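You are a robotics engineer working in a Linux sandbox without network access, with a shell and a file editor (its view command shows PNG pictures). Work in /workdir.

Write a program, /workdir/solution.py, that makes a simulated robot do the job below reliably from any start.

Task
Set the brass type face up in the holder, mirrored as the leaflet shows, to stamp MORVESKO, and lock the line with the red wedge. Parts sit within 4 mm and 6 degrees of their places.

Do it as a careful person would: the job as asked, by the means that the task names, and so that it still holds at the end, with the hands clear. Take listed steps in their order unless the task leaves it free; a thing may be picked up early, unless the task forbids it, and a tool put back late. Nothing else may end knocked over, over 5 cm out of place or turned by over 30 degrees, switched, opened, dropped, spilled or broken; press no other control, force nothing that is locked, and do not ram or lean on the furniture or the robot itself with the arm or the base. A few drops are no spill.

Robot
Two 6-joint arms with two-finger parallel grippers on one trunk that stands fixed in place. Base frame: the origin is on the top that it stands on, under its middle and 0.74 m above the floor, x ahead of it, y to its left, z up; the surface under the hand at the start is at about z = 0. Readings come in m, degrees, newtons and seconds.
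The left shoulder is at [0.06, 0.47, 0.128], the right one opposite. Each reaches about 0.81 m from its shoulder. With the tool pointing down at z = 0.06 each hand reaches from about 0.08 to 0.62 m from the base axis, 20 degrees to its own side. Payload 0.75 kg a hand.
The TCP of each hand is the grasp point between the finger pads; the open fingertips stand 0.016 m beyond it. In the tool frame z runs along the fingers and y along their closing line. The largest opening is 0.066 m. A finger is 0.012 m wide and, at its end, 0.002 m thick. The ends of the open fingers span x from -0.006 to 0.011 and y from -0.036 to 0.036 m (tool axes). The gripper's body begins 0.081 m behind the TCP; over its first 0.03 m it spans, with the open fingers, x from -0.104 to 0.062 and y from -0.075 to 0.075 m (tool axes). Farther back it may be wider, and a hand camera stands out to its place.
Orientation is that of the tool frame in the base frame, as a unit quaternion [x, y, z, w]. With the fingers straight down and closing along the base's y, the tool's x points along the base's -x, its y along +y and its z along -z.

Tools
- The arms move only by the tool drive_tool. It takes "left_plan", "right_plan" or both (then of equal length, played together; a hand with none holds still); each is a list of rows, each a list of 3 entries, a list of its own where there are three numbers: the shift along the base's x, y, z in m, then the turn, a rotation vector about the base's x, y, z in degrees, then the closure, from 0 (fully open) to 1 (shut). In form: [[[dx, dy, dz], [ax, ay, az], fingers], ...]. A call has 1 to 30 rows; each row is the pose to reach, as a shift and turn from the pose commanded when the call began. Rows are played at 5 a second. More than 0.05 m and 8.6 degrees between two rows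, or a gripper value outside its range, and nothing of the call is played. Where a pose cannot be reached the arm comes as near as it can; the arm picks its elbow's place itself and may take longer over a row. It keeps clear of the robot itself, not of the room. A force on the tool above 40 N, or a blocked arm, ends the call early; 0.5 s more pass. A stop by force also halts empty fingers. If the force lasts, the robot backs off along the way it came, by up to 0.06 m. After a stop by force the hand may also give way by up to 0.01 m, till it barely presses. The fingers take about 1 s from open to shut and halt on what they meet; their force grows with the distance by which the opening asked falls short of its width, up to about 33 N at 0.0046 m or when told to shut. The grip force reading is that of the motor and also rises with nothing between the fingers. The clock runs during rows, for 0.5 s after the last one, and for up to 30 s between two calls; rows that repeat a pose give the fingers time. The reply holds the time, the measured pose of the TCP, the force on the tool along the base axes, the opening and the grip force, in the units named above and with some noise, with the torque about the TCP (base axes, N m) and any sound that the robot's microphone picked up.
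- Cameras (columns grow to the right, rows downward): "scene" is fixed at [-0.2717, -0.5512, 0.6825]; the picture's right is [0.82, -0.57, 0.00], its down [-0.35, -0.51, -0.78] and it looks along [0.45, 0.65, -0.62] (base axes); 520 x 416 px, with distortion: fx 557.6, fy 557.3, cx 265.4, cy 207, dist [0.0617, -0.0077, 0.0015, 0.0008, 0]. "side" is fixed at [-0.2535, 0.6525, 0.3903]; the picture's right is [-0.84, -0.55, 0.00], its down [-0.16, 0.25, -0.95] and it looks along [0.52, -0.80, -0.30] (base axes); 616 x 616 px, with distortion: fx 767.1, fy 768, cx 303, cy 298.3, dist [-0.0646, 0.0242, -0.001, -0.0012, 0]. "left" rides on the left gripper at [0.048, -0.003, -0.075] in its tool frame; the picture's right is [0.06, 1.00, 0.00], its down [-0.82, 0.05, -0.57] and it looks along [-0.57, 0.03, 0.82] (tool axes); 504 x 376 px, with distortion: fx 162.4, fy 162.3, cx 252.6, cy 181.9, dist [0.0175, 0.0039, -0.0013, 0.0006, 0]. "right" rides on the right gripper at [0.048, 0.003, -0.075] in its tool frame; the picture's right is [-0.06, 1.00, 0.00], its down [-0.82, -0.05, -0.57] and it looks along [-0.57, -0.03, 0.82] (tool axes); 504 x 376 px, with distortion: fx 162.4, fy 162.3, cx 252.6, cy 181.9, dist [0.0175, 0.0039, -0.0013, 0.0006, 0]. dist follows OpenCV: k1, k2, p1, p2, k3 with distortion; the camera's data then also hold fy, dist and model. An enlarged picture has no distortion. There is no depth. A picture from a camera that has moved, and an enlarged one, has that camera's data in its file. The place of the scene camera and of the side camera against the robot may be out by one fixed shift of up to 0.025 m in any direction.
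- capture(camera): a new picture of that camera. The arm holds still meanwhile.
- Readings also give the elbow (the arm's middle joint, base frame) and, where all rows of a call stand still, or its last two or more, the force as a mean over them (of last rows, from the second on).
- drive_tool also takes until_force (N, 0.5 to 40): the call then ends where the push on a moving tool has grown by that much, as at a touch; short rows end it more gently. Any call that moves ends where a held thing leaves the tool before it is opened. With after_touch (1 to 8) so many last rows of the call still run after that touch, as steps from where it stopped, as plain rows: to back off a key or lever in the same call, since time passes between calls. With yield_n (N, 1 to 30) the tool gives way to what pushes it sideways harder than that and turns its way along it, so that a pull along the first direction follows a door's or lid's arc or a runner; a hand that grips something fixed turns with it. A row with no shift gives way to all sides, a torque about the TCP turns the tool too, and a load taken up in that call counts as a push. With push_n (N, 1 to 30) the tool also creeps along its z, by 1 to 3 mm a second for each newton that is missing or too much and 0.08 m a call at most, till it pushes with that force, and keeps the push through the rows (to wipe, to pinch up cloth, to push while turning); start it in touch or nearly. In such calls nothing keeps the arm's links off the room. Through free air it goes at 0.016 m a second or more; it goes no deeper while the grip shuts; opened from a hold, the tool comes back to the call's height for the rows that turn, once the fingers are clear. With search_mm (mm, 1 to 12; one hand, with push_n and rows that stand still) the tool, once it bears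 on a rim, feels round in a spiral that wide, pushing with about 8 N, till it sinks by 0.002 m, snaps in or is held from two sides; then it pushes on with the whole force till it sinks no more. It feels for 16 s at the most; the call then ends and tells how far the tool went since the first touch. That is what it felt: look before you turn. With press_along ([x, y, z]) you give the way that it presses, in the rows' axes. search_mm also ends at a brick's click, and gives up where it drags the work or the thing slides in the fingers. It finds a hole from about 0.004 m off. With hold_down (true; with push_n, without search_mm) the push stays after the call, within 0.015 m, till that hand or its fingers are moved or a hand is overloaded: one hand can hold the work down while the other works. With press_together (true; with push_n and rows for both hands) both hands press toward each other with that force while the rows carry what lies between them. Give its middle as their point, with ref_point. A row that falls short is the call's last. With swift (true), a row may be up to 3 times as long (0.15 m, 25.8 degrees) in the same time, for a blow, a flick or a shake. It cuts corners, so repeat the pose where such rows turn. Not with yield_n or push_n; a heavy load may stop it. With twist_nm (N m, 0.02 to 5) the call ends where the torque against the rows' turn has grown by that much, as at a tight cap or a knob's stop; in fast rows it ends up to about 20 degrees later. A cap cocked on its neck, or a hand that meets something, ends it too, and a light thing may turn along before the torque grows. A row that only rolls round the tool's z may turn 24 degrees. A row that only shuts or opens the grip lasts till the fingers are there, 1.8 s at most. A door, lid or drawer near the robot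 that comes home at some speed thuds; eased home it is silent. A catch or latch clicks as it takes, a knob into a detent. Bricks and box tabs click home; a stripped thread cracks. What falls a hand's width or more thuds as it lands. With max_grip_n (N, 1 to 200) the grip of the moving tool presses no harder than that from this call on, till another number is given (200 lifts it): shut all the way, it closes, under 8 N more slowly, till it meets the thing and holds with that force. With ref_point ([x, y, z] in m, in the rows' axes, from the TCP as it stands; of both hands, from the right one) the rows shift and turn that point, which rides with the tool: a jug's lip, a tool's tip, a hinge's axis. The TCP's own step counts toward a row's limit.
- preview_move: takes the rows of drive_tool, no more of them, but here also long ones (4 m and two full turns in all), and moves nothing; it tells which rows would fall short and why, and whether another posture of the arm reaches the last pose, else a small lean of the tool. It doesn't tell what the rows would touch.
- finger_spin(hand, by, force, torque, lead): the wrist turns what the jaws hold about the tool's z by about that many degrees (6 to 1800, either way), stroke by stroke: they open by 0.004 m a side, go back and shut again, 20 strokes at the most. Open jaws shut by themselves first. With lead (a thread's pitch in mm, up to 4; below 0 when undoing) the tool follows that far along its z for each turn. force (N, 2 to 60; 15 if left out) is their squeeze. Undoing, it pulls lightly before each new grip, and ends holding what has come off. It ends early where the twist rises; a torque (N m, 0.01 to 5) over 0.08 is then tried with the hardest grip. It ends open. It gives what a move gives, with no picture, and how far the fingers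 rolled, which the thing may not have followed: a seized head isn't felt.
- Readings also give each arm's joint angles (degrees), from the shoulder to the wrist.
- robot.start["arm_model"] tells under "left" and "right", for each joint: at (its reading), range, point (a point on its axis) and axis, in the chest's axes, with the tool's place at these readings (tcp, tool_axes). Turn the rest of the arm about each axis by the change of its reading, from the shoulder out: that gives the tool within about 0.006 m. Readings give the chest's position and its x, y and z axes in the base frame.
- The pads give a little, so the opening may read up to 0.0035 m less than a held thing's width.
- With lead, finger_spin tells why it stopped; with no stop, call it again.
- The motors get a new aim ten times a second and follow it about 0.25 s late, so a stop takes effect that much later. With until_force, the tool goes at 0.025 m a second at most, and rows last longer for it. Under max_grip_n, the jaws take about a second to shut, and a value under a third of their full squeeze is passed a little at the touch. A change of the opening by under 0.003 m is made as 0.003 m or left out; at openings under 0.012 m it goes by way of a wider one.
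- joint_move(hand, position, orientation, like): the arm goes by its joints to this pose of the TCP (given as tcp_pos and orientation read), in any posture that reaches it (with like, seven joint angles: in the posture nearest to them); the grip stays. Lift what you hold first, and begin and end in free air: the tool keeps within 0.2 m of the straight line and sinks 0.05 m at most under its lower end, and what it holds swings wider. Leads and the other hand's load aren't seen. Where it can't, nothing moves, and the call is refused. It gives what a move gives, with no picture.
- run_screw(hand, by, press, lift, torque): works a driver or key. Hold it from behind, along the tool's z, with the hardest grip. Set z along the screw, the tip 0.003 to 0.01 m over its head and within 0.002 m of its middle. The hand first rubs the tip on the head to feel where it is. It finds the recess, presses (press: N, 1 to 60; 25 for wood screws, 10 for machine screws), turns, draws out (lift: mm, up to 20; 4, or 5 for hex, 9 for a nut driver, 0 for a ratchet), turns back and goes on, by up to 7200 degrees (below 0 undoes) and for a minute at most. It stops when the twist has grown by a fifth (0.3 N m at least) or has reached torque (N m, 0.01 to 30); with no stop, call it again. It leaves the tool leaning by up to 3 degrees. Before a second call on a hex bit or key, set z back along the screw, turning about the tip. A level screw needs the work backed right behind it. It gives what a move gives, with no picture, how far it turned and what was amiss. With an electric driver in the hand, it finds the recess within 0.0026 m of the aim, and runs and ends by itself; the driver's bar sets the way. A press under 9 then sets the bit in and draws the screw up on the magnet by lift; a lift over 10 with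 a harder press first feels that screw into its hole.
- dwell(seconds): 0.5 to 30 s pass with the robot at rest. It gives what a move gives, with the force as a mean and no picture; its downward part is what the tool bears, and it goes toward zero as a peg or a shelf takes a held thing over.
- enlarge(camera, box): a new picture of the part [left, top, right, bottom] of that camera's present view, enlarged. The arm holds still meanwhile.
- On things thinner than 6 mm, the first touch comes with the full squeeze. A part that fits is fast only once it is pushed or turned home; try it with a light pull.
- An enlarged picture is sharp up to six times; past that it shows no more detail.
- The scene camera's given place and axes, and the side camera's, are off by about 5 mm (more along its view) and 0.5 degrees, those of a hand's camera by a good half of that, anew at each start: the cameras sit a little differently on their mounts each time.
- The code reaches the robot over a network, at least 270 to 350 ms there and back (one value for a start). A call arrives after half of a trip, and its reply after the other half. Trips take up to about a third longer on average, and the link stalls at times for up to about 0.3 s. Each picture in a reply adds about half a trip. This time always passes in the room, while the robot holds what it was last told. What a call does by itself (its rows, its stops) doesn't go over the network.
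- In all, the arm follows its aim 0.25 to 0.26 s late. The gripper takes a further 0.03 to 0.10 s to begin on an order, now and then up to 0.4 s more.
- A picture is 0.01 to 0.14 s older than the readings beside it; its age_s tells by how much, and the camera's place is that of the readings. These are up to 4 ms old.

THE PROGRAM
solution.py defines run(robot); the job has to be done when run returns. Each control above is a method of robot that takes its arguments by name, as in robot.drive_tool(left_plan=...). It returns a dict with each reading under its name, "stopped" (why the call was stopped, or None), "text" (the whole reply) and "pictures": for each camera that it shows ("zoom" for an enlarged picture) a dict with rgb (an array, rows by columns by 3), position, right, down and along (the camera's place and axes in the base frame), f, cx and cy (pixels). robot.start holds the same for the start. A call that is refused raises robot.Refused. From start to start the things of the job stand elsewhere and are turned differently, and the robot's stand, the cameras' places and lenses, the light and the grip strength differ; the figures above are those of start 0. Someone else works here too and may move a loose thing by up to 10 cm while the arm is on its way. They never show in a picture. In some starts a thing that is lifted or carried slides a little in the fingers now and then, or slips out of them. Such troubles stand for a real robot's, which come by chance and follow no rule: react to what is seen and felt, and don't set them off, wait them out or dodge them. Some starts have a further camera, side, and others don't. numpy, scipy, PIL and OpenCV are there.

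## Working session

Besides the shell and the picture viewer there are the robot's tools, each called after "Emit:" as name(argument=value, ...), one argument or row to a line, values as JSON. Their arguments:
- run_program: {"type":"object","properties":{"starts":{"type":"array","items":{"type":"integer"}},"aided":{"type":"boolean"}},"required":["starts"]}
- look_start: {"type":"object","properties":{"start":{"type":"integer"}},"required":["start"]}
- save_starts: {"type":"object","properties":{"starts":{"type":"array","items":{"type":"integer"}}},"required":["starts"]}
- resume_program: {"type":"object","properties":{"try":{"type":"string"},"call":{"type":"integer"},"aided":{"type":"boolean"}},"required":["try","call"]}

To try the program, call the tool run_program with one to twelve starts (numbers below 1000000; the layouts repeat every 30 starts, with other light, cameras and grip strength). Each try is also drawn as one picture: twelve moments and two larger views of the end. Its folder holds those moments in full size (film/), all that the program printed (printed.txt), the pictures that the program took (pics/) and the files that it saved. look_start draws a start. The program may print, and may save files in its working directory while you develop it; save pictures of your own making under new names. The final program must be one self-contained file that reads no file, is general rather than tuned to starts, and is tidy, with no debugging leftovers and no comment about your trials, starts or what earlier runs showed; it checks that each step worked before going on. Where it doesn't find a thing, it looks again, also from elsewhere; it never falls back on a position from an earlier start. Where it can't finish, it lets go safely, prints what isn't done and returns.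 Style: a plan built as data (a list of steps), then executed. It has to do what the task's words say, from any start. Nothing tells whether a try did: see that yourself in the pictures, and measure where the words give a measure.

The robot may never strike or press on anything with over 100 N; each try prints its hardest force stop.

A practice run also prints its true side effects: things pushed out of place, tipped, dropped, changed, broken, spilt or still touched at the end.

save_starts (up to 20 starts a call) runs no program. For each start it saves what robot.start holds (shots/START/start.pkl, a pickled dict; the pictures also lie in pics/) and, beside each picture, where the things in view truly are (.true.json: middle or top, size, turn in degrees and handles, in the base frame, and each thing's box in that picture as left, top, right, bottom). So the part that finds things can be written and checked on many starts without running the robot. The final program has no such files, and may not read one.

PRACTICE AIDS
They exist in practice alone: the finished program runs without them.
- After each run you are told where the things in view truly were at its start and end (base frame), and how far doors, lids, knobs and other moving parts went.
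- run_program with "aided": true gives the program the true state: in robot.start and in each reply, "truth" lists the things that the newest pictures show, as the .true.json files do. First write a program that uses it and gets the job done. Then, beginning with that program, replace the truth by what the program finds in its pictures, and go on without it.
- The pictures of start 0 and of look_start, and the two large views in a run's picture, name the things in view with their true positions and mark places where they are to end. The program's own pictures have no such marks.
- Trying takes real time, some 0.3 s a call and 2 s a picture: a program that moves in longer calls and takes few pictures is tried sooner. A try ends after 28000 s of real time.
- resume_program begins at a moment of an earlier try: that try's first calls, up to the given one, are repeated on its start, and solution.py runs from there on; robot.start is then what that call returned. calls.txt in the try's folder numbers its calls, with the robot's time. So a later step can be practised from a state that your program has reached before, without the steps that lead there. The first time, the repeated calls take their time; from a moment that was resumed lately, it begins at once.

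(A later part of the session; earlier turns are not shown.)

```bash
cd /workdir; ls; ls src tmp runs; cat build.sh; wc -l src/*.py; cat src/10_geometry.py src/20_camera.py
```

```text
__pycache__
build.sh
core.py
dev.py
kin.py
pics
runs
shots
solution.py
src
start0
tmp
vis.py
runs:
003_start0
004_start0
005_start14
005_start2
005_start3
005_start5
006_start4
007_start4
008_start4
009_start1
010_start4
011_start1
011_start12
011_start18

src:
10_geometry.py
20_camera.py
30_arm.py
40_seeing.py
50_room.py

tmp:
a.png
b.png
cal.pkl
ld.py
ov.py
p1.py
sc0.png
sc12.png
sc24.png
t1.py
t10.py
t11.py
t12.py
t2.py
t20.py
t3.py
t4.py
t5.py
t6.py
t7.py
t8.py
t9.py
#!/bin/sh
cat /workdir/src/*.py > /workdir/core.py
  113 src/10_geometry.py
  262 src/20_camera.py
  310 src/30_arm.py
  324 src/40_seeing.py
   43 src/50_room.py
 1052 total
"""Set brass type in its holder and lock the line with the wedge.

Lengths are in metres. The world frame is tied to the ruling of the cutting mat, which every
hand-camera picture measures; each arm is calibrated against it while it works.
"""
from dataclasses import dataclass, field, replace
from functools import cached_property, lru_cache
from itertools import product

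import cv2
import numpy as np
from numpy.linalg import inv, norm
from scipy import ndimage
from scipy.optimize import least_squares
from scipy.spatial.transform import Rotation

LINE = "MORVESKO"
WEDGE, UNREAD = "wedge", "unread type"
MM = 0.001
DEG = np.pi / 180

MAT_Z = 12 * MM
MAT_TINT = np.array([0.66, 1.0, 0.82])
RULING = 10 * MM
BOLD_RULING = 50 * MM

TYPE_DEPTH, TYPE_HEIGHT, RELIEF = 18 * MM, 21 * MM, 2 * MM
TYPE_WIDTHS = {"M": 19.0, "O": 17.2, "R": 14.9, "V": 16.1, "E": 13.2, "S": 14.0, "K": 15.5,
               "N": 16.7, "A": 18.0, "T": 14.5, UNREAD: 17.0}
WEDGE_SIZE = np.array([20, 18, 20.5]) * MM

# The holder's frame lies in the middle of the slot's mouth, with x toward the handle.
HOLDER_TOP = MAT_Z + 24 * MM
HOLDER_HALF = np.array([20.3, 86.1]) * MM
SLOT_HALF_LENGTH, SLOT_DEPTH = 74.3 * MM, 12 * MM

# Outlines of the mirrored faces in tenths of a millimetre, counterclockwise around the metal.
GLYPHS = {
    "M": [[-80, 70, -80, -70, -55, -70, -55, 23, 0, -54, 55, 24, 55, -70, 80, -70, 80, 70, 55, 70, 0, -10, -55, 70]],
    "O": [[value for angle in np.arange(20) * sense * np.pi / 10 for value in (a * np.cos(angle), b * np.sin(angle))]
          for a, b, sense in ((72, 70, 1), (46, 44, -1))],
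    "R": [[60, 70, -13, 69, -28, 64, -43, 55, -50, 46, -56, 34, -56, 19, -50, 7, -40, -4, -20, -14, -60, -62,
           -61, -70, -32, -70, 10, -18, 35, -18, 35, -69, 60, -69],
          [-30, 28, -24, 36, -10, 43, 34, 44, 35, 9, 1, 8, -14, 11, -27, 19]],
    "V": [[-66, 70, -10, -68, 10, -69, 67, 70, 40, 70, 0, -25, -39, 69]],
    "E": [[-52, 70, -51, 44, 26, 44, 26, 13, -32, 12, -31, -13, 26, -13, 26, -44, -52, -44, -52, -70, 52, -70, 52, 70]],
    "S": [[-5, 70, -25, 66, -42, 56, -50, 44, -30, 28, -24, 36, -15, 42, -4, 44, 10, 44, 26, 35, 27, 26, 22, 20,
           12, 16, -20, 11, -38, 2, -51, -12, -55, -30, -48, -47, -34, -60, -16, -67, 4, -68, 23, -65, 40, -56,
           50, -42, 30, -27, 24, -35, 14, -40, -10, -42, -26, -33, -27, -24, -22, -18, -14, -14, 20, -9, 38, -1,
           50, 13, 54, 32, 48, 49, 34, 62, 16, 69]],
    "K": [[-63, 69, -62, 60, 2, 8, -63, -62, -63, -69, -34, -69, 21, -9, 38, -22, 38, -69, 63, -69, 63, 69,
           38, 69, 37, 12, -33, 70]],
    "N": [[-69, 69, -69, -69, -43, -70, 43, 29, 43, -69, 69, -69, 69, 69, 44, 70, -43, -29, -43, 69]],
    "A": [[-9, 69, -75, -64, -76, -70, -48, -70, -33, -40, 33, -39, 49, -70, 75, -70, 75, -64, 10, 69],
          [0, 30, 21, -14, -21, -13]],
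    "T": [[-58, 70, -57, 42, -13, 43, -13, -70, 13, -70, 13, 42, 58, 42, 58, 69]],
}


class Trouble(Exception):
    """A step did not work."""


# ---------------------------------------------------------------------------- geometry

def unit(vector):
    return vector / norm(vector, axis=-1, keepdims=True)


def turn(rotvec):
    return Rotation.from_rotvec(rotvec).as_matrix()


def pose(rotation=np.eye(3), position=(0, 0, 0)):
    rotation = np.asarray(rotation)
    out = np.zeros(rotation.shape[:-2] + (4, 4))
    out[..., :3, :3], out[..., :3, 3], out[..., 3, 3] = rotation, position, 1
    return out


def shift(x=0.0, y=0.0, z=0.0):
    return pose(position=(x, y, z))


def spin(x=0.0, y=0.0, z=0.0):
    return pose(turn((x, y, z)))


def carry(frame, points):
    """Points given in a frame, expressed in that frame's parent."""
    return np.asarray(points) @ frame[:3, :3].T + frame[:3, 3]


def difference(a, b):
    """Shift and rotation vector that lead from pose b to pose a."""
    rotation = Rotation.from_matrix(a[..., :3, :3] @ np.swapaxes(b[..., :3, :3], -1, -2))
    return np.concatenate([a[..., :3, 3] - b[..., :3, 3], rotation.as_rotvec()], -1)


def nudged(frame, step):
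    """The frame shifted by step[:3] and turned about its own origin by step[3:]."""
    return pose(turn(step[3:]) @ frame[:3, :3], frame[:3, 3] + step[:3])


def heading(vector):
    return np.arctan2(vector[1], vector[0])


def hand_down(x, y, z, yaw=0.0, lean=0.0):
    """Fingertip pose; at yaw 0 the camera is on the -x side, and lean > 0 lowers its side."""
    return shift(x, y, z) @ spin(z=yaw) @ spin(y=np.pi - lean)


# ---------------------------------------------------------------------------- pictures

class View:
    """A picture with its lens; frame is the best known pose of the camera."""

    def __init__(self, picture):
        self.rgb = np.asarray(picture["rgb"], np.float32)
        self.size = np.array(self.rgb.shape[1::-1])
        self.focal = np.array([picture["f"], picture.get("fy", picture["f"])])
        self.centre = np.array([picture["cx"], picture["cy"]])
        self.dist = np.asarray(picture.get("dist", np.zeros(5)), float)
        axes = np.column_stack([picture["right"], picture["down"], picture["along"]])
        self.as_read = pose(Rotation.from_matrix(axes).as_matrix(), picture["position"])
        self.frame = self.as_read
        self.visible = np.pad(np.ones(self.size[::-1] - 4, np.uint8), 2)

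    def _distort(self, flat):
        if not self.dist.any():
            return flat
        k1, k2, p1, p2, k3 = self.dist
        x, y = flat[..., 0], flat[..., 1]
        r = x * x + y * y
        gain = 1 + r * (k1 + r * (k2 + r * k3))
        return np.stack([x * gain + 2 * p1 * x * y + p2 * (r + 2 * x * x),
                         y * gain + p1 * (r + 2 * y * y) + 2 * p2 * x * y], -1)

    def rays(self, pixels):
        """Lines of sight in the camera's axes."""
        seen = (np.asarray(pixels, float) - self.centre) / self.focal
        flat = seen.copy()
        for _ in range(8):
            flat += 0.9 * (seen - self._distort(flat))
        return np.concatenate([flat, np.ones(flat.shape[:-1] + (1,))], -1)

    def project(self, points):
        local = (np.asarray(points) - self.frame[:3, 3]) @ self.frame[:3, :3]
        flat = local[..., :2] / np.maximum(local[..., 2:], 1e-3)
        return self._distort(flat) * self.focal + self.centre

    def at_height(self, pixels, z):
        rays = self.rays(pixels) @ self.frame[:3, :3].T
        eye = self.frame[:3, 3]
        return eye + rays * (z - eye[2]) / np.minimum(rays[..., 2:], -1e-3)

    def hide(self, points):
        """Mark what lies behind these points' hull as not to be seen."""
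        pixels = np.clip(self.project(points), -5000, 5000).astype(np.int32)
        cv2.fillConvexPoly(self.visible, cv2.convexHull(pixels), 0)

    def shows(self, pixels):
        column, row = np.moveaxis(np.clip(np.round(pixels), 0, self.size - 1).astype(int), -1, 0)
        return self.visible[row, column] > 0

    def scale(self, point):
        """Pixels per metre at that point."""
        return self.focal[0] / max((point - self.frame[:3, 3]) @ self.frame[:3, 2], 0.02)

    def facing(self, frame):
        """Cosine between a frame's z axis and the way to the camera."""
        return frame[:3, 2] @ unit(self.frame[:3, 3] - frame[:3, 3])

    @cached_property
    def _logs(self):
        return cv2.split(np.log(cv2.GaussianBlur(self.rgb, (0, 0), 0.8) + 6))

    @cached_property
    def light(self):
        return cv2.GaussianBlur(np.sqrt(self.rgb[..., :2].sum(2)), (0, 0), 0.8)

    @cached_property
    def brass(self):
        r, g, b = self._logs
        return np.clip((g - b - 0.7 * np.abs(r - g - 0.1)) / 0.4, 0, 1)

    @cached_property
    def red(self):
        r, g, b = self._logs
        return np.clip((r - g - np.abs(g - b) - 0.2) / 0.7, 0, 1)

    @cached_property
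    def grey(self):
        r, g, b = self._logs
        return np.clip(1.2 - np.hypot(r - g, g - b) / 0.35, 0, 1)


def sample(image, pixels):
    return ndimage.map_coordinates(image, [pixels[..., 1], pixels[..., 0]], order=1, mode="nearest")


def mat_tint(rgb):
    """The mat's colour in this picture relative to its green, as a list of one or none."""
    pixels = cv2.blur(rgb, (5, 5))[::4, ::4].reshape(-1, 3) + 1
    r, g, b = pixels.T
    mat = pixels[(g > 1.18 * r) & (g > 30) & (b > 0.5 * g) & (b < 1.25 * g)]
    return [np.median(mat / mat[:, 1:2], 0)] if len(mat) > 0.08 * len(pixels) else []


def mat_mask(rgb):
    r, g, b = cv2.split(cv2.GaussianBlur(rgb, (0, 0), 1.0) + 3)
    return (g > 1.13 * r) & (g > 1.02 * b) & (g > 22) & (b > 0.65 * g)


def edge_normals(view, points, directions):
    """Pixels of points on an edge, and the normals on the left of the edge's direction."""
    pixels = view.project(points)
    along = unit(view.project(points + directions * 1e-4) - pixels)
    return pixels, np.stack([along[:, 1], -along[:, 0]], 1)


def find_edges(image, pixels, normals, reach):
    """Where the image rises most steeply along each normal, and how steeply."""
    steps = np.arange(-reach - 1, reach + 1.01, 0.5)
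    profile = sample(image, pixels[:, None] + normals[:, None] * steps[:, None])
    rise, steps = profile[:, 2:] - profile[:, :-2], steps[1:-1]
    k = np.clip(np.argmax(rise * np.exp(-0.5 * (steps / reach) ** 2), 1), 1, len(steps) - 2)
    before, peak, after = (rise[np.arange(len(k)), k + i] for i in (-1, 0, 1))
    fraction = np.clip(0.5 * (before - after) / np.minimum(before - 2 * peak + after, -1e-9), -1, 1)
    return pixels + normals * (steps[k] + 0.5 * fraction)[:, None], peak


def along_edges(loops, spacing):
    """Points and directions along closed outlines."""
    points, directions = [], []
    for loop in loops:
        for a, b in zip(loop, np.roll(loop, -1, 0)):
            count = max(1, int(norm(b - a) / spacing))
            points += [a + (b - a) * (k + 0.5) / count for k in range(count)]
            directions += [unit(b - a)] * count
    return np.array(points), np.array(directions)


def fit_edges(frame, outline, sources, spread, reaches):
    """Move a frame till its outline lies on rising edges of the sources (view, image, least rise).

    spread says how far each degree of freedom may go. Returns the frame and the share of points that fit.
    """
    step, share = np.zeros(6), 0.0
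    for reach in reaches:
        moved, slopes, misses, found = nudged(frame, step), [], [], []
        points, directions = carry(moved, outline[0]), outline[1] @ moved[:3, :3].T
        for view, image, least_rise in sources:
            pixels, normals = edge_normals(view, points, directions)
            scale = view.scale(moved[:3, 3])
            edges, rise = find_edges(image, pixels, normals, max(reach * scale, 1.5))
            shown = view.shows(pixels)
            gradient = np.stack([((view.project(points + axis) - pixels) * normals).sum(1)
                                 for axis in np.eye(3) * 1e-5], 1) / 1e-5 / scale
            slopes += list(np.hstack([gradient, np.cross(points - moved[:3, 3], gradient)])[shown])
            misses += list(((edges - pixels) * normals).sum(1)[shown] / scale)
            found += list(rise[shown] > least_rise)
        if sum(found) < 12:
            return frame, 0.0
        slopes, misses, prior = np.array(slopes), np.array(misses), np.diag(1 / np.square(spread))
        weighted = slopes.T * np.array(found) / (1 + (misses / (0.4 * reach)) ** 2) / (0.3 * MM) ** 2
        step += np.linalg.solve(weighted @ slopes + prior, weighted @ misses - prior @ step)
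        share = np.mean(np.array(found) & (np.abs(misses) < 0.6 * reach))
    return nudged(frame, step), share


# ---------------------------------------------------------------------------- the mat's ruling

def ruling_pixels(view):
    """Points on thin bright lines of the mat: cell, subpixel place, tangent and strength."""
    sigma = 1.1
    on_mat = cv2.erode(mat_mask(view.rgb).astype(np.uint8), np.ones((5, 5), np.uint8), borderValue=0) > 0
    image = np.log(view.rgb.mean(2) + 8)
    smooth, dx, dy, dxx, dyy, dxy = (ndimage.gaussian_filter(image, sigma, order=order)
                                     for order in (0, (0, 1), (1, 0), (0, 2), (2, 0), (1, 1)))
    a, b = ndimage.gaussian_filter(dxx - dyy, 1.5), ndimage.gaussian_filter(2 * dxy, 1.5)
    angle = 0.5 * np.arctan2(-b, -a)
    nx, ny = np.cos(angle), np.sin(angle)
    curvature = dxx * nx * nx + 2 * dxy * nx * ny + dyy * ny * ny
    offset = -(dx * nx + dy * ny) / np.minimum(curvature, -1e-9)
    strength = np.hypot(a, b) * sigma ** 2
    ridge = on_mat & (np.abs(offset) < 0.6) & (curvature < 0) & (strength > 0.0025)
    cells = np.argwhere(ridge)[:, ::-1]
    normals = np.stack([nx[ridge], ny[ridge]], -1)
    pixels = cells + offset[ridge, None] * normals
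    drops = [sample(smooth, pixels) - sample(smooth, pixels + side * 2.3 * sigma * normals) for side in (1, -1)]
    even = np.minimum(*drops) > 0.25 * np.maximum(*drops)
    return cells[even], pixels[even], normals[even, ::-1] * (-1, 1), strength[ridge][even]


def ruling_rotation(view, cells, rays, tangents, strength):
    """Camera rotation that lays straight strokes along x or y, and the axis of each point's stroke."""
    rotation = view.frame[:3, :3]
    planes, world = unit(np.cross(rays, tangents)) @ rotation.T, rays @ rotation.T
    misfit = np.abs(planes[:, :2]) / np.sqrt(np.maximum(1 - world[:, :2] ** 2, 0.05))
    usable = (misfit.min(1) < 0.35) & (world[:, 2] < -0.4)
    strokes, runs_along = [], np.full(len(rays), -1)
    for axis in (0, 1):
        members = np.flatnonzero(usable & (misfit.argmin(1) == axis))
        canvas = np.zeros(view.rgb.shape[:2], np.uint8)
        canvas[cells[members, 1], cells[members, 0]] = 1
        labels = cv2.connectedComponents(cv2.dilate(canvas, np.ones((2, 2), np.uint8)))[1]
        labels = labels[cells[members, 1], cells[members, 0]]
        for label in np.flatnonzero(np.bincount(labels, minlength=1) >= 7):
            stroke = members[labels == label]
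            values, vectors = np.linalg.eigh(rays[stroke].T @ rays[stroke])
            if np.sqrt(max(values[0], 0) / len(stroke)) * view.focal[0] < 0.6:
                runs_along[stroke] = axis
                weight = min(len(stroke), 50) ** 2 * min(strength[stroke].mean() / 0.008, 1.5)
                strokes.append((vectors[:, 0], vectors[:, 1], axis, weight))
    if len(strokes) < 12:
        return None, runs_along
    planes, directions, axes, weights = map(np.array, zip(*strokes))
    each = np.arange(len(axes)), axes
    for tolerance in (0.15, 0.1, 0.06, 0.04, 0.025, 0.015, 0.012, 0.012):
        world = planes @ rotation.T
        lever = np.maximum(np.abs((directions @ rotation.T)[each]), 0.3)
        error, slope = world[each] / lever, np.cross(world, np.eye(3)[axes]) / lever[:, None]
        weighted = slope.T * weights / (1 + (error / tolerance) ** 2) ** 2
        rotation = turn(-np.linalg.solve(weighted @ slope + np.eye(3), weighted @ error)) @ rotation
    return rotation, runs_along


def ruling_pose(view):
    """Camera pose against a crossing of two bold lines, and how clearly those stand out; or None."""
    cells, pixels, tangents, strength = ruling_pixels(view)
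    if len(pixels) < 150:
        return None
    rays = unit(view.rays(pixels))
    rotation, runs_along = ruling_rotation(view, cells, rays, view.rays(pixels + tangents), strength)
    if rotation is None or min(np.sum(runs_along == 0), np.sum(runs_along == 1)) < 40:
        return None
    kept = runs_along >= 0
    rays, across, strength = rays[kept], 1 - runs_along[kept], strength[kept]
    each, trust = (np.arange(len(rays)), across), np.minimum(strength / 0.01, 1.5)

    world = rays @ rotation.T
    heights = (view.frame[2, 3] - MAT_Z) * np.exp(np.arange(-0.16, 0.16, 0.002))
    spread = (world[:, :2] / -world[:, 2:])[each]
    waves = np.exp(2j * np.pi * heights[:, None] * spread / RULING) * trust * world[:, 2] ** 4
    sums = np.stack([waves[:, across == axis].sum(1) for axis in (0, 1)], 1)
    best = np.argmax(np.abs(sums).sum(1))
    eye = np.append(-np.angle(sums[best]) / (2 * np.pi) * RULING, MAT_Z + heights[best])

    for tolerance in np.array([2, 2, 1.5, 1, 0.7, 0.5, 0.4, 0.3, 0.3]) * MM:
        world, height = rays @ rotation.T, eye[2] - MAT_Z
        reach = height * world / -world[:, 2:]
        place = (eye + reach)[each]
        gradient = np.eye(3)[across]
        gradient[:, 2] = reach[each] / height
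        blur = np.maximum(norm(reach, axis=1) * norm(gradient, axis=1) / 0.13, 0.8)
        slope = np.hstack([np.cross(reach, gradient), gradient]) / blur[:, None]
        error = (place - np.round(place / RULING) * RULING) / blur
        weighted = slope.T * trust / (1 + (error / tolerance) ** 2) ** 2
        step = -np.linalg.solve(weighted @ slope + 1e-7 * np.eye(6), weighted @ error)
        rotation, eye = turn(step[:3]) @ rotation, eye + step[3:]
    fitting = np.abs(error) < 0.5 * MM
    if trust[fitting].sum() < 0.8 * trust.sum():
        return None

    line, clarity = np.round(place / RULING).astype(int) % 5, []
    for axis in (0, 1):
        groups = [strength[fitting & (across == axis) & (line == k)] for k in range(5)]
        boldness = np.array([group.sum() / (len(group) + 10) for group in groups])
        eye[axis] -= boldness.argmax() * RULING
        clarity.append(boldness.max() / max(np.sort(boldness)[-2], 1e-6))
    return pose(rotation, eye), min(clarity)
```

```bash
cd /workdir; cat src/30_arm.py
```

```text
# ---------------------------------------------------------------------------- the arms

TCP_TO_TIP = shift(3 * MM, 0, 16 * MM)
FULL_OPENING = 66 * MM


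class Chain:
    """Closed-form kinematics of an arm, in the joint angles and TCP poses that the robot reads."""

    def __init__(self, start, name):
        model, used = start["arm_model"][name], [0, 1, 3, 4, 5, 6]
        points = np.array(model["point"])[used] + start["chest position"]
        tcp = np.array(model["tcp"]) + start["chest position"]
        self.shoulder, upper = points[1], points[2] - points[1]
        self.lengths = norm([upper, points[4] - points[2], tcp - points[4]], axis=1)
        self.bend = np.arccos(unit(upper)[2]) * np.sign(upper[0]) - model["at"][1] * DEG
        self.sense = np.sign(model["axis"][0][2])
        self.low, self.high = np.array(model["range"])[used].T * DEG + [[3 * DEG], [-3 * DEG]]
        self.low[2] = self.bend + 30 * DEG

    def forward(self, q):
        q = np.asarray(q)
        swing, pitch = self.sense * q[..., 0], q[..., 1]
        upper = Rotation.from_euler("ZY", np.stack([swing, pitch + self.bend], -1))
        fore = Rotation.from_euler("ZY", np.stack([swing, pitch + q[..., 2]], -1))
        tool = fore * Rotation.from_euler("ZYZ", q[..., 3:] * (self.sense, 1, self.sense))
        links = sum(link.apply((0, 0, length)) for link, length in zip((upper, fore, tool), self.lengths))
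        return pose(tool.as_matrix(), self.shoulder + links)

    def wrist(self, tcp):
        return tcp[..., :3, 3] - self.lengths[2] * tcp[..., :3, 2]

    def inverse(self, tcp):
        a, b, _ = self.lengths
        x, y, z = np.moveaxis(self.wrist(tcp) - self.shoulder, -1, 0)
        knee = np.arccos(np.clip((x * x + y * y + z * z - a * a - b * b) / (2 * a * b), -1, 1))
        upper = np.arctan2(np.hypot(x, y), z) - np.arctan2(b * np.sin(knee), a + b * np.cos(knee))
        swing = np.arctan2(y, x)
        fore = Rotation.from_euler("ZY", np.stack([swing, upper + knee], -1)).as_matrix()
        m = np.swapaxes(fore, -1, -2) @ tcp[..., :3, :3]
        return np.stack([self.sense * swing, upper - self.bend, knee + self.bend,
                         self.sense * np.arctan2(m[..., 1, 2], m[..., 0, 2]),
                         np.arccos(np.clip(m[..., 2, 2], -1, 1)),
                         self.sense * np.arctan2(m[..., 2, 1], -m[..., 2, 0])], -1)


class Halted(Trouble):
    """The robot ended a move by itself."""


class Hand:
    """An arm with its gripper and camera. Poses are true poses of the fingertips' middle."""

    ERROR_SPREAD = np.repeat([0.05, 8 * MM, 2 * MM, 0.005], [6, 3, 3, 3])
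    SIGHTING_SPREAD = np.repeat([0.4 * MM, 0.002], 3)
    SMALLEST_STEP = np.array([0.02, 0.05, 0.05, 0.12, 0.12, 0.15]) * DEG

    def __init__(self, robot, name, ruling):
        self.robot, self.name, self.ruling = robot, name, ruling
        self.chain = Chain(robot.start, name)
        self.side = np.sign(self.chain.shoulder[1])
        self.reading = robot.start
        self.mount_as_read = inv(self.tcp_as_read) @ View(robot.start["pictures"][name]).as_read
        self.mount = self.mount_as_read.copy()
        self.errors = np.zeros(15)
        self.sightings, self.tints = [], []
        self.lag = np.array([[-0.15, -1.6, -0.8, -0.1, -0.2, -0.1], [0.15, 0.1, 0.1, 0.1, 0.2, 0.1]]) * DEG
        self.aim, self.aim_known = self.joints, False
        self.closure = 0.0

    # ---- where the hand is

    @property
    def tcp_as_read(self):
        rotation = Rotation.from_quat(self.reading[self.name + "_orientation"])
        return pose(rotation.as_matrix(), self.reading[self.name + "_tcp_pos"])

    @property
    def joints(self):
        return self.chain.inverse(self.tcp_as_read)

    @property
    def opening(self):
        return self.reading[self.name + "_gripper_width"]

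    @property
    def tip(self):
        return self.tip_at(self.joints)

    @property
    def eye(self):
        """The camera's pose in the fingertip frame."""
        return inv(TCP_TO_TIP) @ self.mount

    def _camera_mount(self, errors):
        return self.mount @ pose(turn(errors[12:]), errors[9:12])

    def camera_at(self, q, errors=None):
        errors = self.errors if errors is None else errors
        return shift(*errors[6:9]) @ self.chain.forward(q + errors[:6]) @ self._camera_mount(errors)

    def tip_at(self, q):
        return self.camera_at(q) @ inv(self.eye)

    def joints_for(self, tip):
        tcp = shift(*-self.errors[6:9]) @ tip @ self.eye @ inv(self._camera_mount(self.errors))
        return self.chain.inverse(tcp) - self.errors[:6]

    def slack(self, tip):
        """Least distance of any joint from its limit; negative where the pose is out of reach."""
        q = self.joints_for(tip)
        return np.minimum(q - self.chain.low, self.chain.high - q).min(-1)

    # ---- calibration

    def learn(self, q, camera):
        """Refit joint offsets, base shift and camera mount to all sightings, the newest most."""
        self.sightings.append((q, camera))
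        joints, cameras = map(np.array, zip(*self.sightings))
        weights = np.ones((len(joints), 1)) / self.SIGHTING_SPREAD
        weights[-1] *= 4

        def misfit(errors):
            misses = difference(self.camera_at(joints, errors), cameras) * weights
            return np.append(misses, errors / self.ERROR_SPREAD)

        self.errors = least_squares(misfit, self.errors, x_scale=self.ERROR_SPREAD, max_nfev=5).x

    def _view(self, picture):
        view = View(picture)
        if view.dist.any():
            self.tints += mat_tint(view.rgb)
        if self.tints:
            view.rgb = view.rgb * (MAT_TINT / np.median(self.tints, 0)).astype(np.float32)
        view.joints = self.chain.inverse(view.as_read @ inv(self.mount_as_read))
        view.frame = self.camera_at(view.joints)
        view.tip = view.frame @ inv(self.eye)
        for finger in finger_points(self.opening):
            view.hide(carry(view.tip, finger))
        return view

    def look(self):
        """A wide picture; where it shows the mat, it also improves the calibration."""
        view = self._view(self.robot.capture(camera=self.name)["pictures"][self.name])
        camera = self.ruling.locate(view, inv(self.eye), known=len(self.sightings) >= 4)
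        if camera is not None:
            self.learn(view.joints, camera)
            view.frame, view.tip = camera, camera @ inv(self.eye)
        view.measured = camera is not None
        return view

    def zoom(self, wide, point, radius):
        """An enlarged picture around a point; wide is a picture taken from the same pose."""
        half = np.clip(radius * wide.scale(point), wide.size[1] / 12, wide.size[1] / 2) * wide.size / wide.size[1]
        middle = np.clip(wide.project(point), half, wide.size - half)
        box = [int(round(value)) for value in (*(middle - half), *(middle + half))]
        return self._view(self.robot.enlarge(camera=self.name, box=box)["pictures"]["zoom"])

    # ---- motion

    def take_stand(self, q):
        """Go to these joint angles through free air; afterwards the commanded pose is known exactly."""
        tcp = self.chain.forward(q)
        self.reading = self.robot.joint_move(hand=self.name, position=tcp[:3, 3].tolist(),
                                             orientation=Rotation.from_matrix(tcp[:3, :3]).as_quat().tolist())
        self.aim_known = not self.reading["stopped"]
        self.aim = np.array(q) if self.aim_known else self.joints

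    def _rows(self, aims):
        steps = difference(self.chain.forward(aims), self.chain.forward(self.aim))
        return [[step[:3].tolist(), (step[3:] / DEG).tolist(), self.closure] for step in steps]

    def find_swing_limit(self):
        """Ask how far the arm may swing toward the trunk."""
        free, blocked = 55 * DEG, 95 * DEG
        for _ in range(8):
            trial = np.array([(free + blocked) / 2, 0.45, 1.35, 0, np.pi - 1.8, 0])
            rows = self._rows(np.array([np.append(55 * DEG, trial[1:]), trial]))
            reply = self.robot.preview_move(**{self.name + "_plan": rows})
            free, blocked = (free, trial[0]) if "fall short" in reply["text"] else (trial[0], blocked)
        self.chain.high[0] = free - 0.75 * DEG

    def play(self, targets, **options):
        """Drive through these commanded joint angles, a row each unless a step is too long."""
        aims = [self.aim]
        for target in np.minimum(targets, self.chain.high + (0.25 * DEG, 1, 1, 1, 1, 1)):
            step = difference(*self.chain.forward([target, aims[-1]]))
            count = int(max(norm(step[:3]) / (40 * MM), norm(step[3:]) / (7.5 * DEG))) + 1
            aims += list(np.linspace(aims[-1], target, count + 1)[1:])
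        aims = np.array(aims[1:])
        while len(aims):
            too_far = np.append(np.abs(aims - self.aim)[:30].sum(1) > 170 * DEG, True)
            count = max(1, np.argmax(too_far))
            self.reading = self.robot.drive_tool(**{self.name + "_plan": self._rows(aims[:count])}, **options)
            if self.reading["stopped"] or "out of reach" in self.reading["text"]:
                self.aim, self.aim_known = self.joints, False
                raise Halted(self.reading["stopped"] or "a pose was out of reach")
            self.aim, aims = aims[count - 1], aims[count:]

    def way(self, start, goal, pace):
        """Joint angles along a straight line of the wrist, with the tool's height changing evenly."""
        ends = self.chain.forward([start, goal])
        wrists = self.chain.wrist(ends)
        step = difference(ends[1], ends[0])
        twist = abs((goal - start)[[0, 3, 5]] @ (1, 0, -1)) + abs((goal - start)[[1, 2, 4]].sum())
        count = int(max(1, np.ceil(norm(step[:3]) / pace), np.ceil(max(twist, norm(step[3:])) / (5 * DEG))))
        share = np.linspace(0, 1, count + 1)[1:, None]
        poses = self.chain.forward(start + (goal - start) * share)
        poses[:, :3, 3] += wrists[0] + (wrists[1] - wrists[0]) * share - self.chain.wrist(poses)
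        poses[:, 2, 3] = ends[0, 2, 3] + step[2] * share[:, 0]
        return self.chain.inverse(poses)

    def move(self, *tips, pace=30 * MM, free=True):
        """Go straight from pose to pose, leading each joint by its friction; free moves refine that lead."""
        start, aims = self.joints, []
        for goal in map(self.joints_for, tips):
            way = self.way(start, goal, pace)
            steps = np.diff(np.vstack([start, way]), axis=0)
            sense = np.sign(steps) * (np.abs(steps) * len(way) > self.SMALLEST_STEP)
            led = way + self.lag.mean(0) + sense * np.diff(self.lag, axis=0) / 2
            start, aims = goal, [*aims, *led, led[-1]]
        self.play(aims)
        if free:
            trailing = self.aim - self.joints
            for joint in np.flatnonzero(sense[-1]):
                side = int(sense[-1, joint] > 0)
                self.lag[side, joint] += 0.8 * (trailing[joint] - self.lag[side, joint])

    def settle(self, tip, tolerance=(0.7 * MM,) * 3, tries=6):
        """Repeat the move till the fingertips are within tolerance along the world's axes."""
        for _ in range(tries):
            self.move(tip, pace=15 * MM)
            miss = difference(self.tip, tip)
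            if np.all(np.abs(miss[:3]) < tolerance) and norm(miss[3:]) < 0.8 * DEG:
                break
        return miss

    def set_opening(self, opening, **options):
        self.closure = float(np.clip(1 - opening / FULL_OPENING, 0, 1))
        self.play([self.aim] * 2, **options)


class Ruling:
    """Ties camera poses that are known only up to a bold square of the mat to one world frame."""

    def __init__(self):
        self.origin = None

    def locate(self, view, to_tip, known):
        """The camera's true pose, or None; known says that the predicted pose is good to a few mm."""
        found = ruling_pose(view)
        if found is None:
            return None
        camera, clarity = found
        offset = (view.frame @ to_tip - camera @ to_tip)[:2, 3]
        if self.origin is None and clarity > 1.45:
            self.origin = offset
        if self.origin is None or not (known or clarity > 1.45):
            return None
        period, limit = (BOLD_RULING, 9 * MM if known else 25 * MM) if clarity > 1.45 else (RULING, 2.5 * MM)
        camera[:2, 3] += self.origin + np.round((offset - self.origin) / period) * period
        miss = difference(camera @ to_tip, view.frame @ to_tip)
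        return camera if norm(miss[:3]) < limit and norm(miss[3:]) < (3 if known else 12) * DEG else None


def finger_outline(opening):
    """Points and directions on the open fingers' outline as the hand camera sees it."""
    points, directions = [], []
    for side in (-1, 1):
        outer, inner = np.array([4.88, 0, -0.1]) * MM, np.array([-4.88, 0, 0.1]) * MM
        back = outer + np.array([0, 2.46, 0]) * MM
        edges = ((back + np.array([2.64, 8.33, -16]) * MM, back, 16), (outer, inner, 10),
                 (inner, inner + np.array([-5.45, 1.47, -16]) * MM, 14))
        for a, b, count in edges:
            a, b = ((end + (0, opening / 2, 0)) * (1, side, 1) for end in (a, b)[::side])
            points += [a + (b - a) * share for share in np.linspace(0.12, 0.88, count)]
            directions += [unit(a - b)] * count
    return np.array(points), np.array(directions)


def sight_fingers(hand):
    """Correct the camera's place on the gripper by the open fingertips seen against the mat."""
    wide = hand.look()
    view = hand.zoom(wide, carry(wide.tip, (0, 0, -3 * MM)), 40 * MM)
    view.frame, on_mat = hand.eye, mat_mask(view.rgb)
    if on_mat.mean() < 0.3:
        return False
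    image = cv2.GaussianBlur(view.rgb[..., 1].astype(np.float32), (0, 0), 1.0)
    image = np.minimum(image / np.median(image[on_mat]), 0.8)
    points, directions = finger_outline(hand.opening)
    _, normals = edge_normals(view, points, directions)
    trials = np.array(list(product(np.arange(-7, 8) * MM, repeat=3)))
    pixels = view.project(points - trials[:, None])
    offset = trials[np.argmax((sample(image, pixels + 4 * normals) - sample(image, pixels - 4 * normals)).sum(1))]
    for reach in (6, 4, 3, 2):
        pixels, normals = edge_normals(view, points - offset, directions)
        edges, rise = find_edges(image, pixels, normals, reach)
        clear = rise > 0.04
        if clear.mean() < 0.6:
            return False
        fit = least_squares(lambda mm: ((view.project(points - mm * MM) - edges) * normals).sum(1)[clear],
                            offset / MM, loss="cauchy", f_scale=0.5)
        offset = fit.x * MM
    if np.mean(np.abs(fit.fun) < 1.0) < 0.7:
        return False
    hand.mount = shift(*offset) @ hand.mount
    hand.learn(*hand.sightings.pop())
    return True
```

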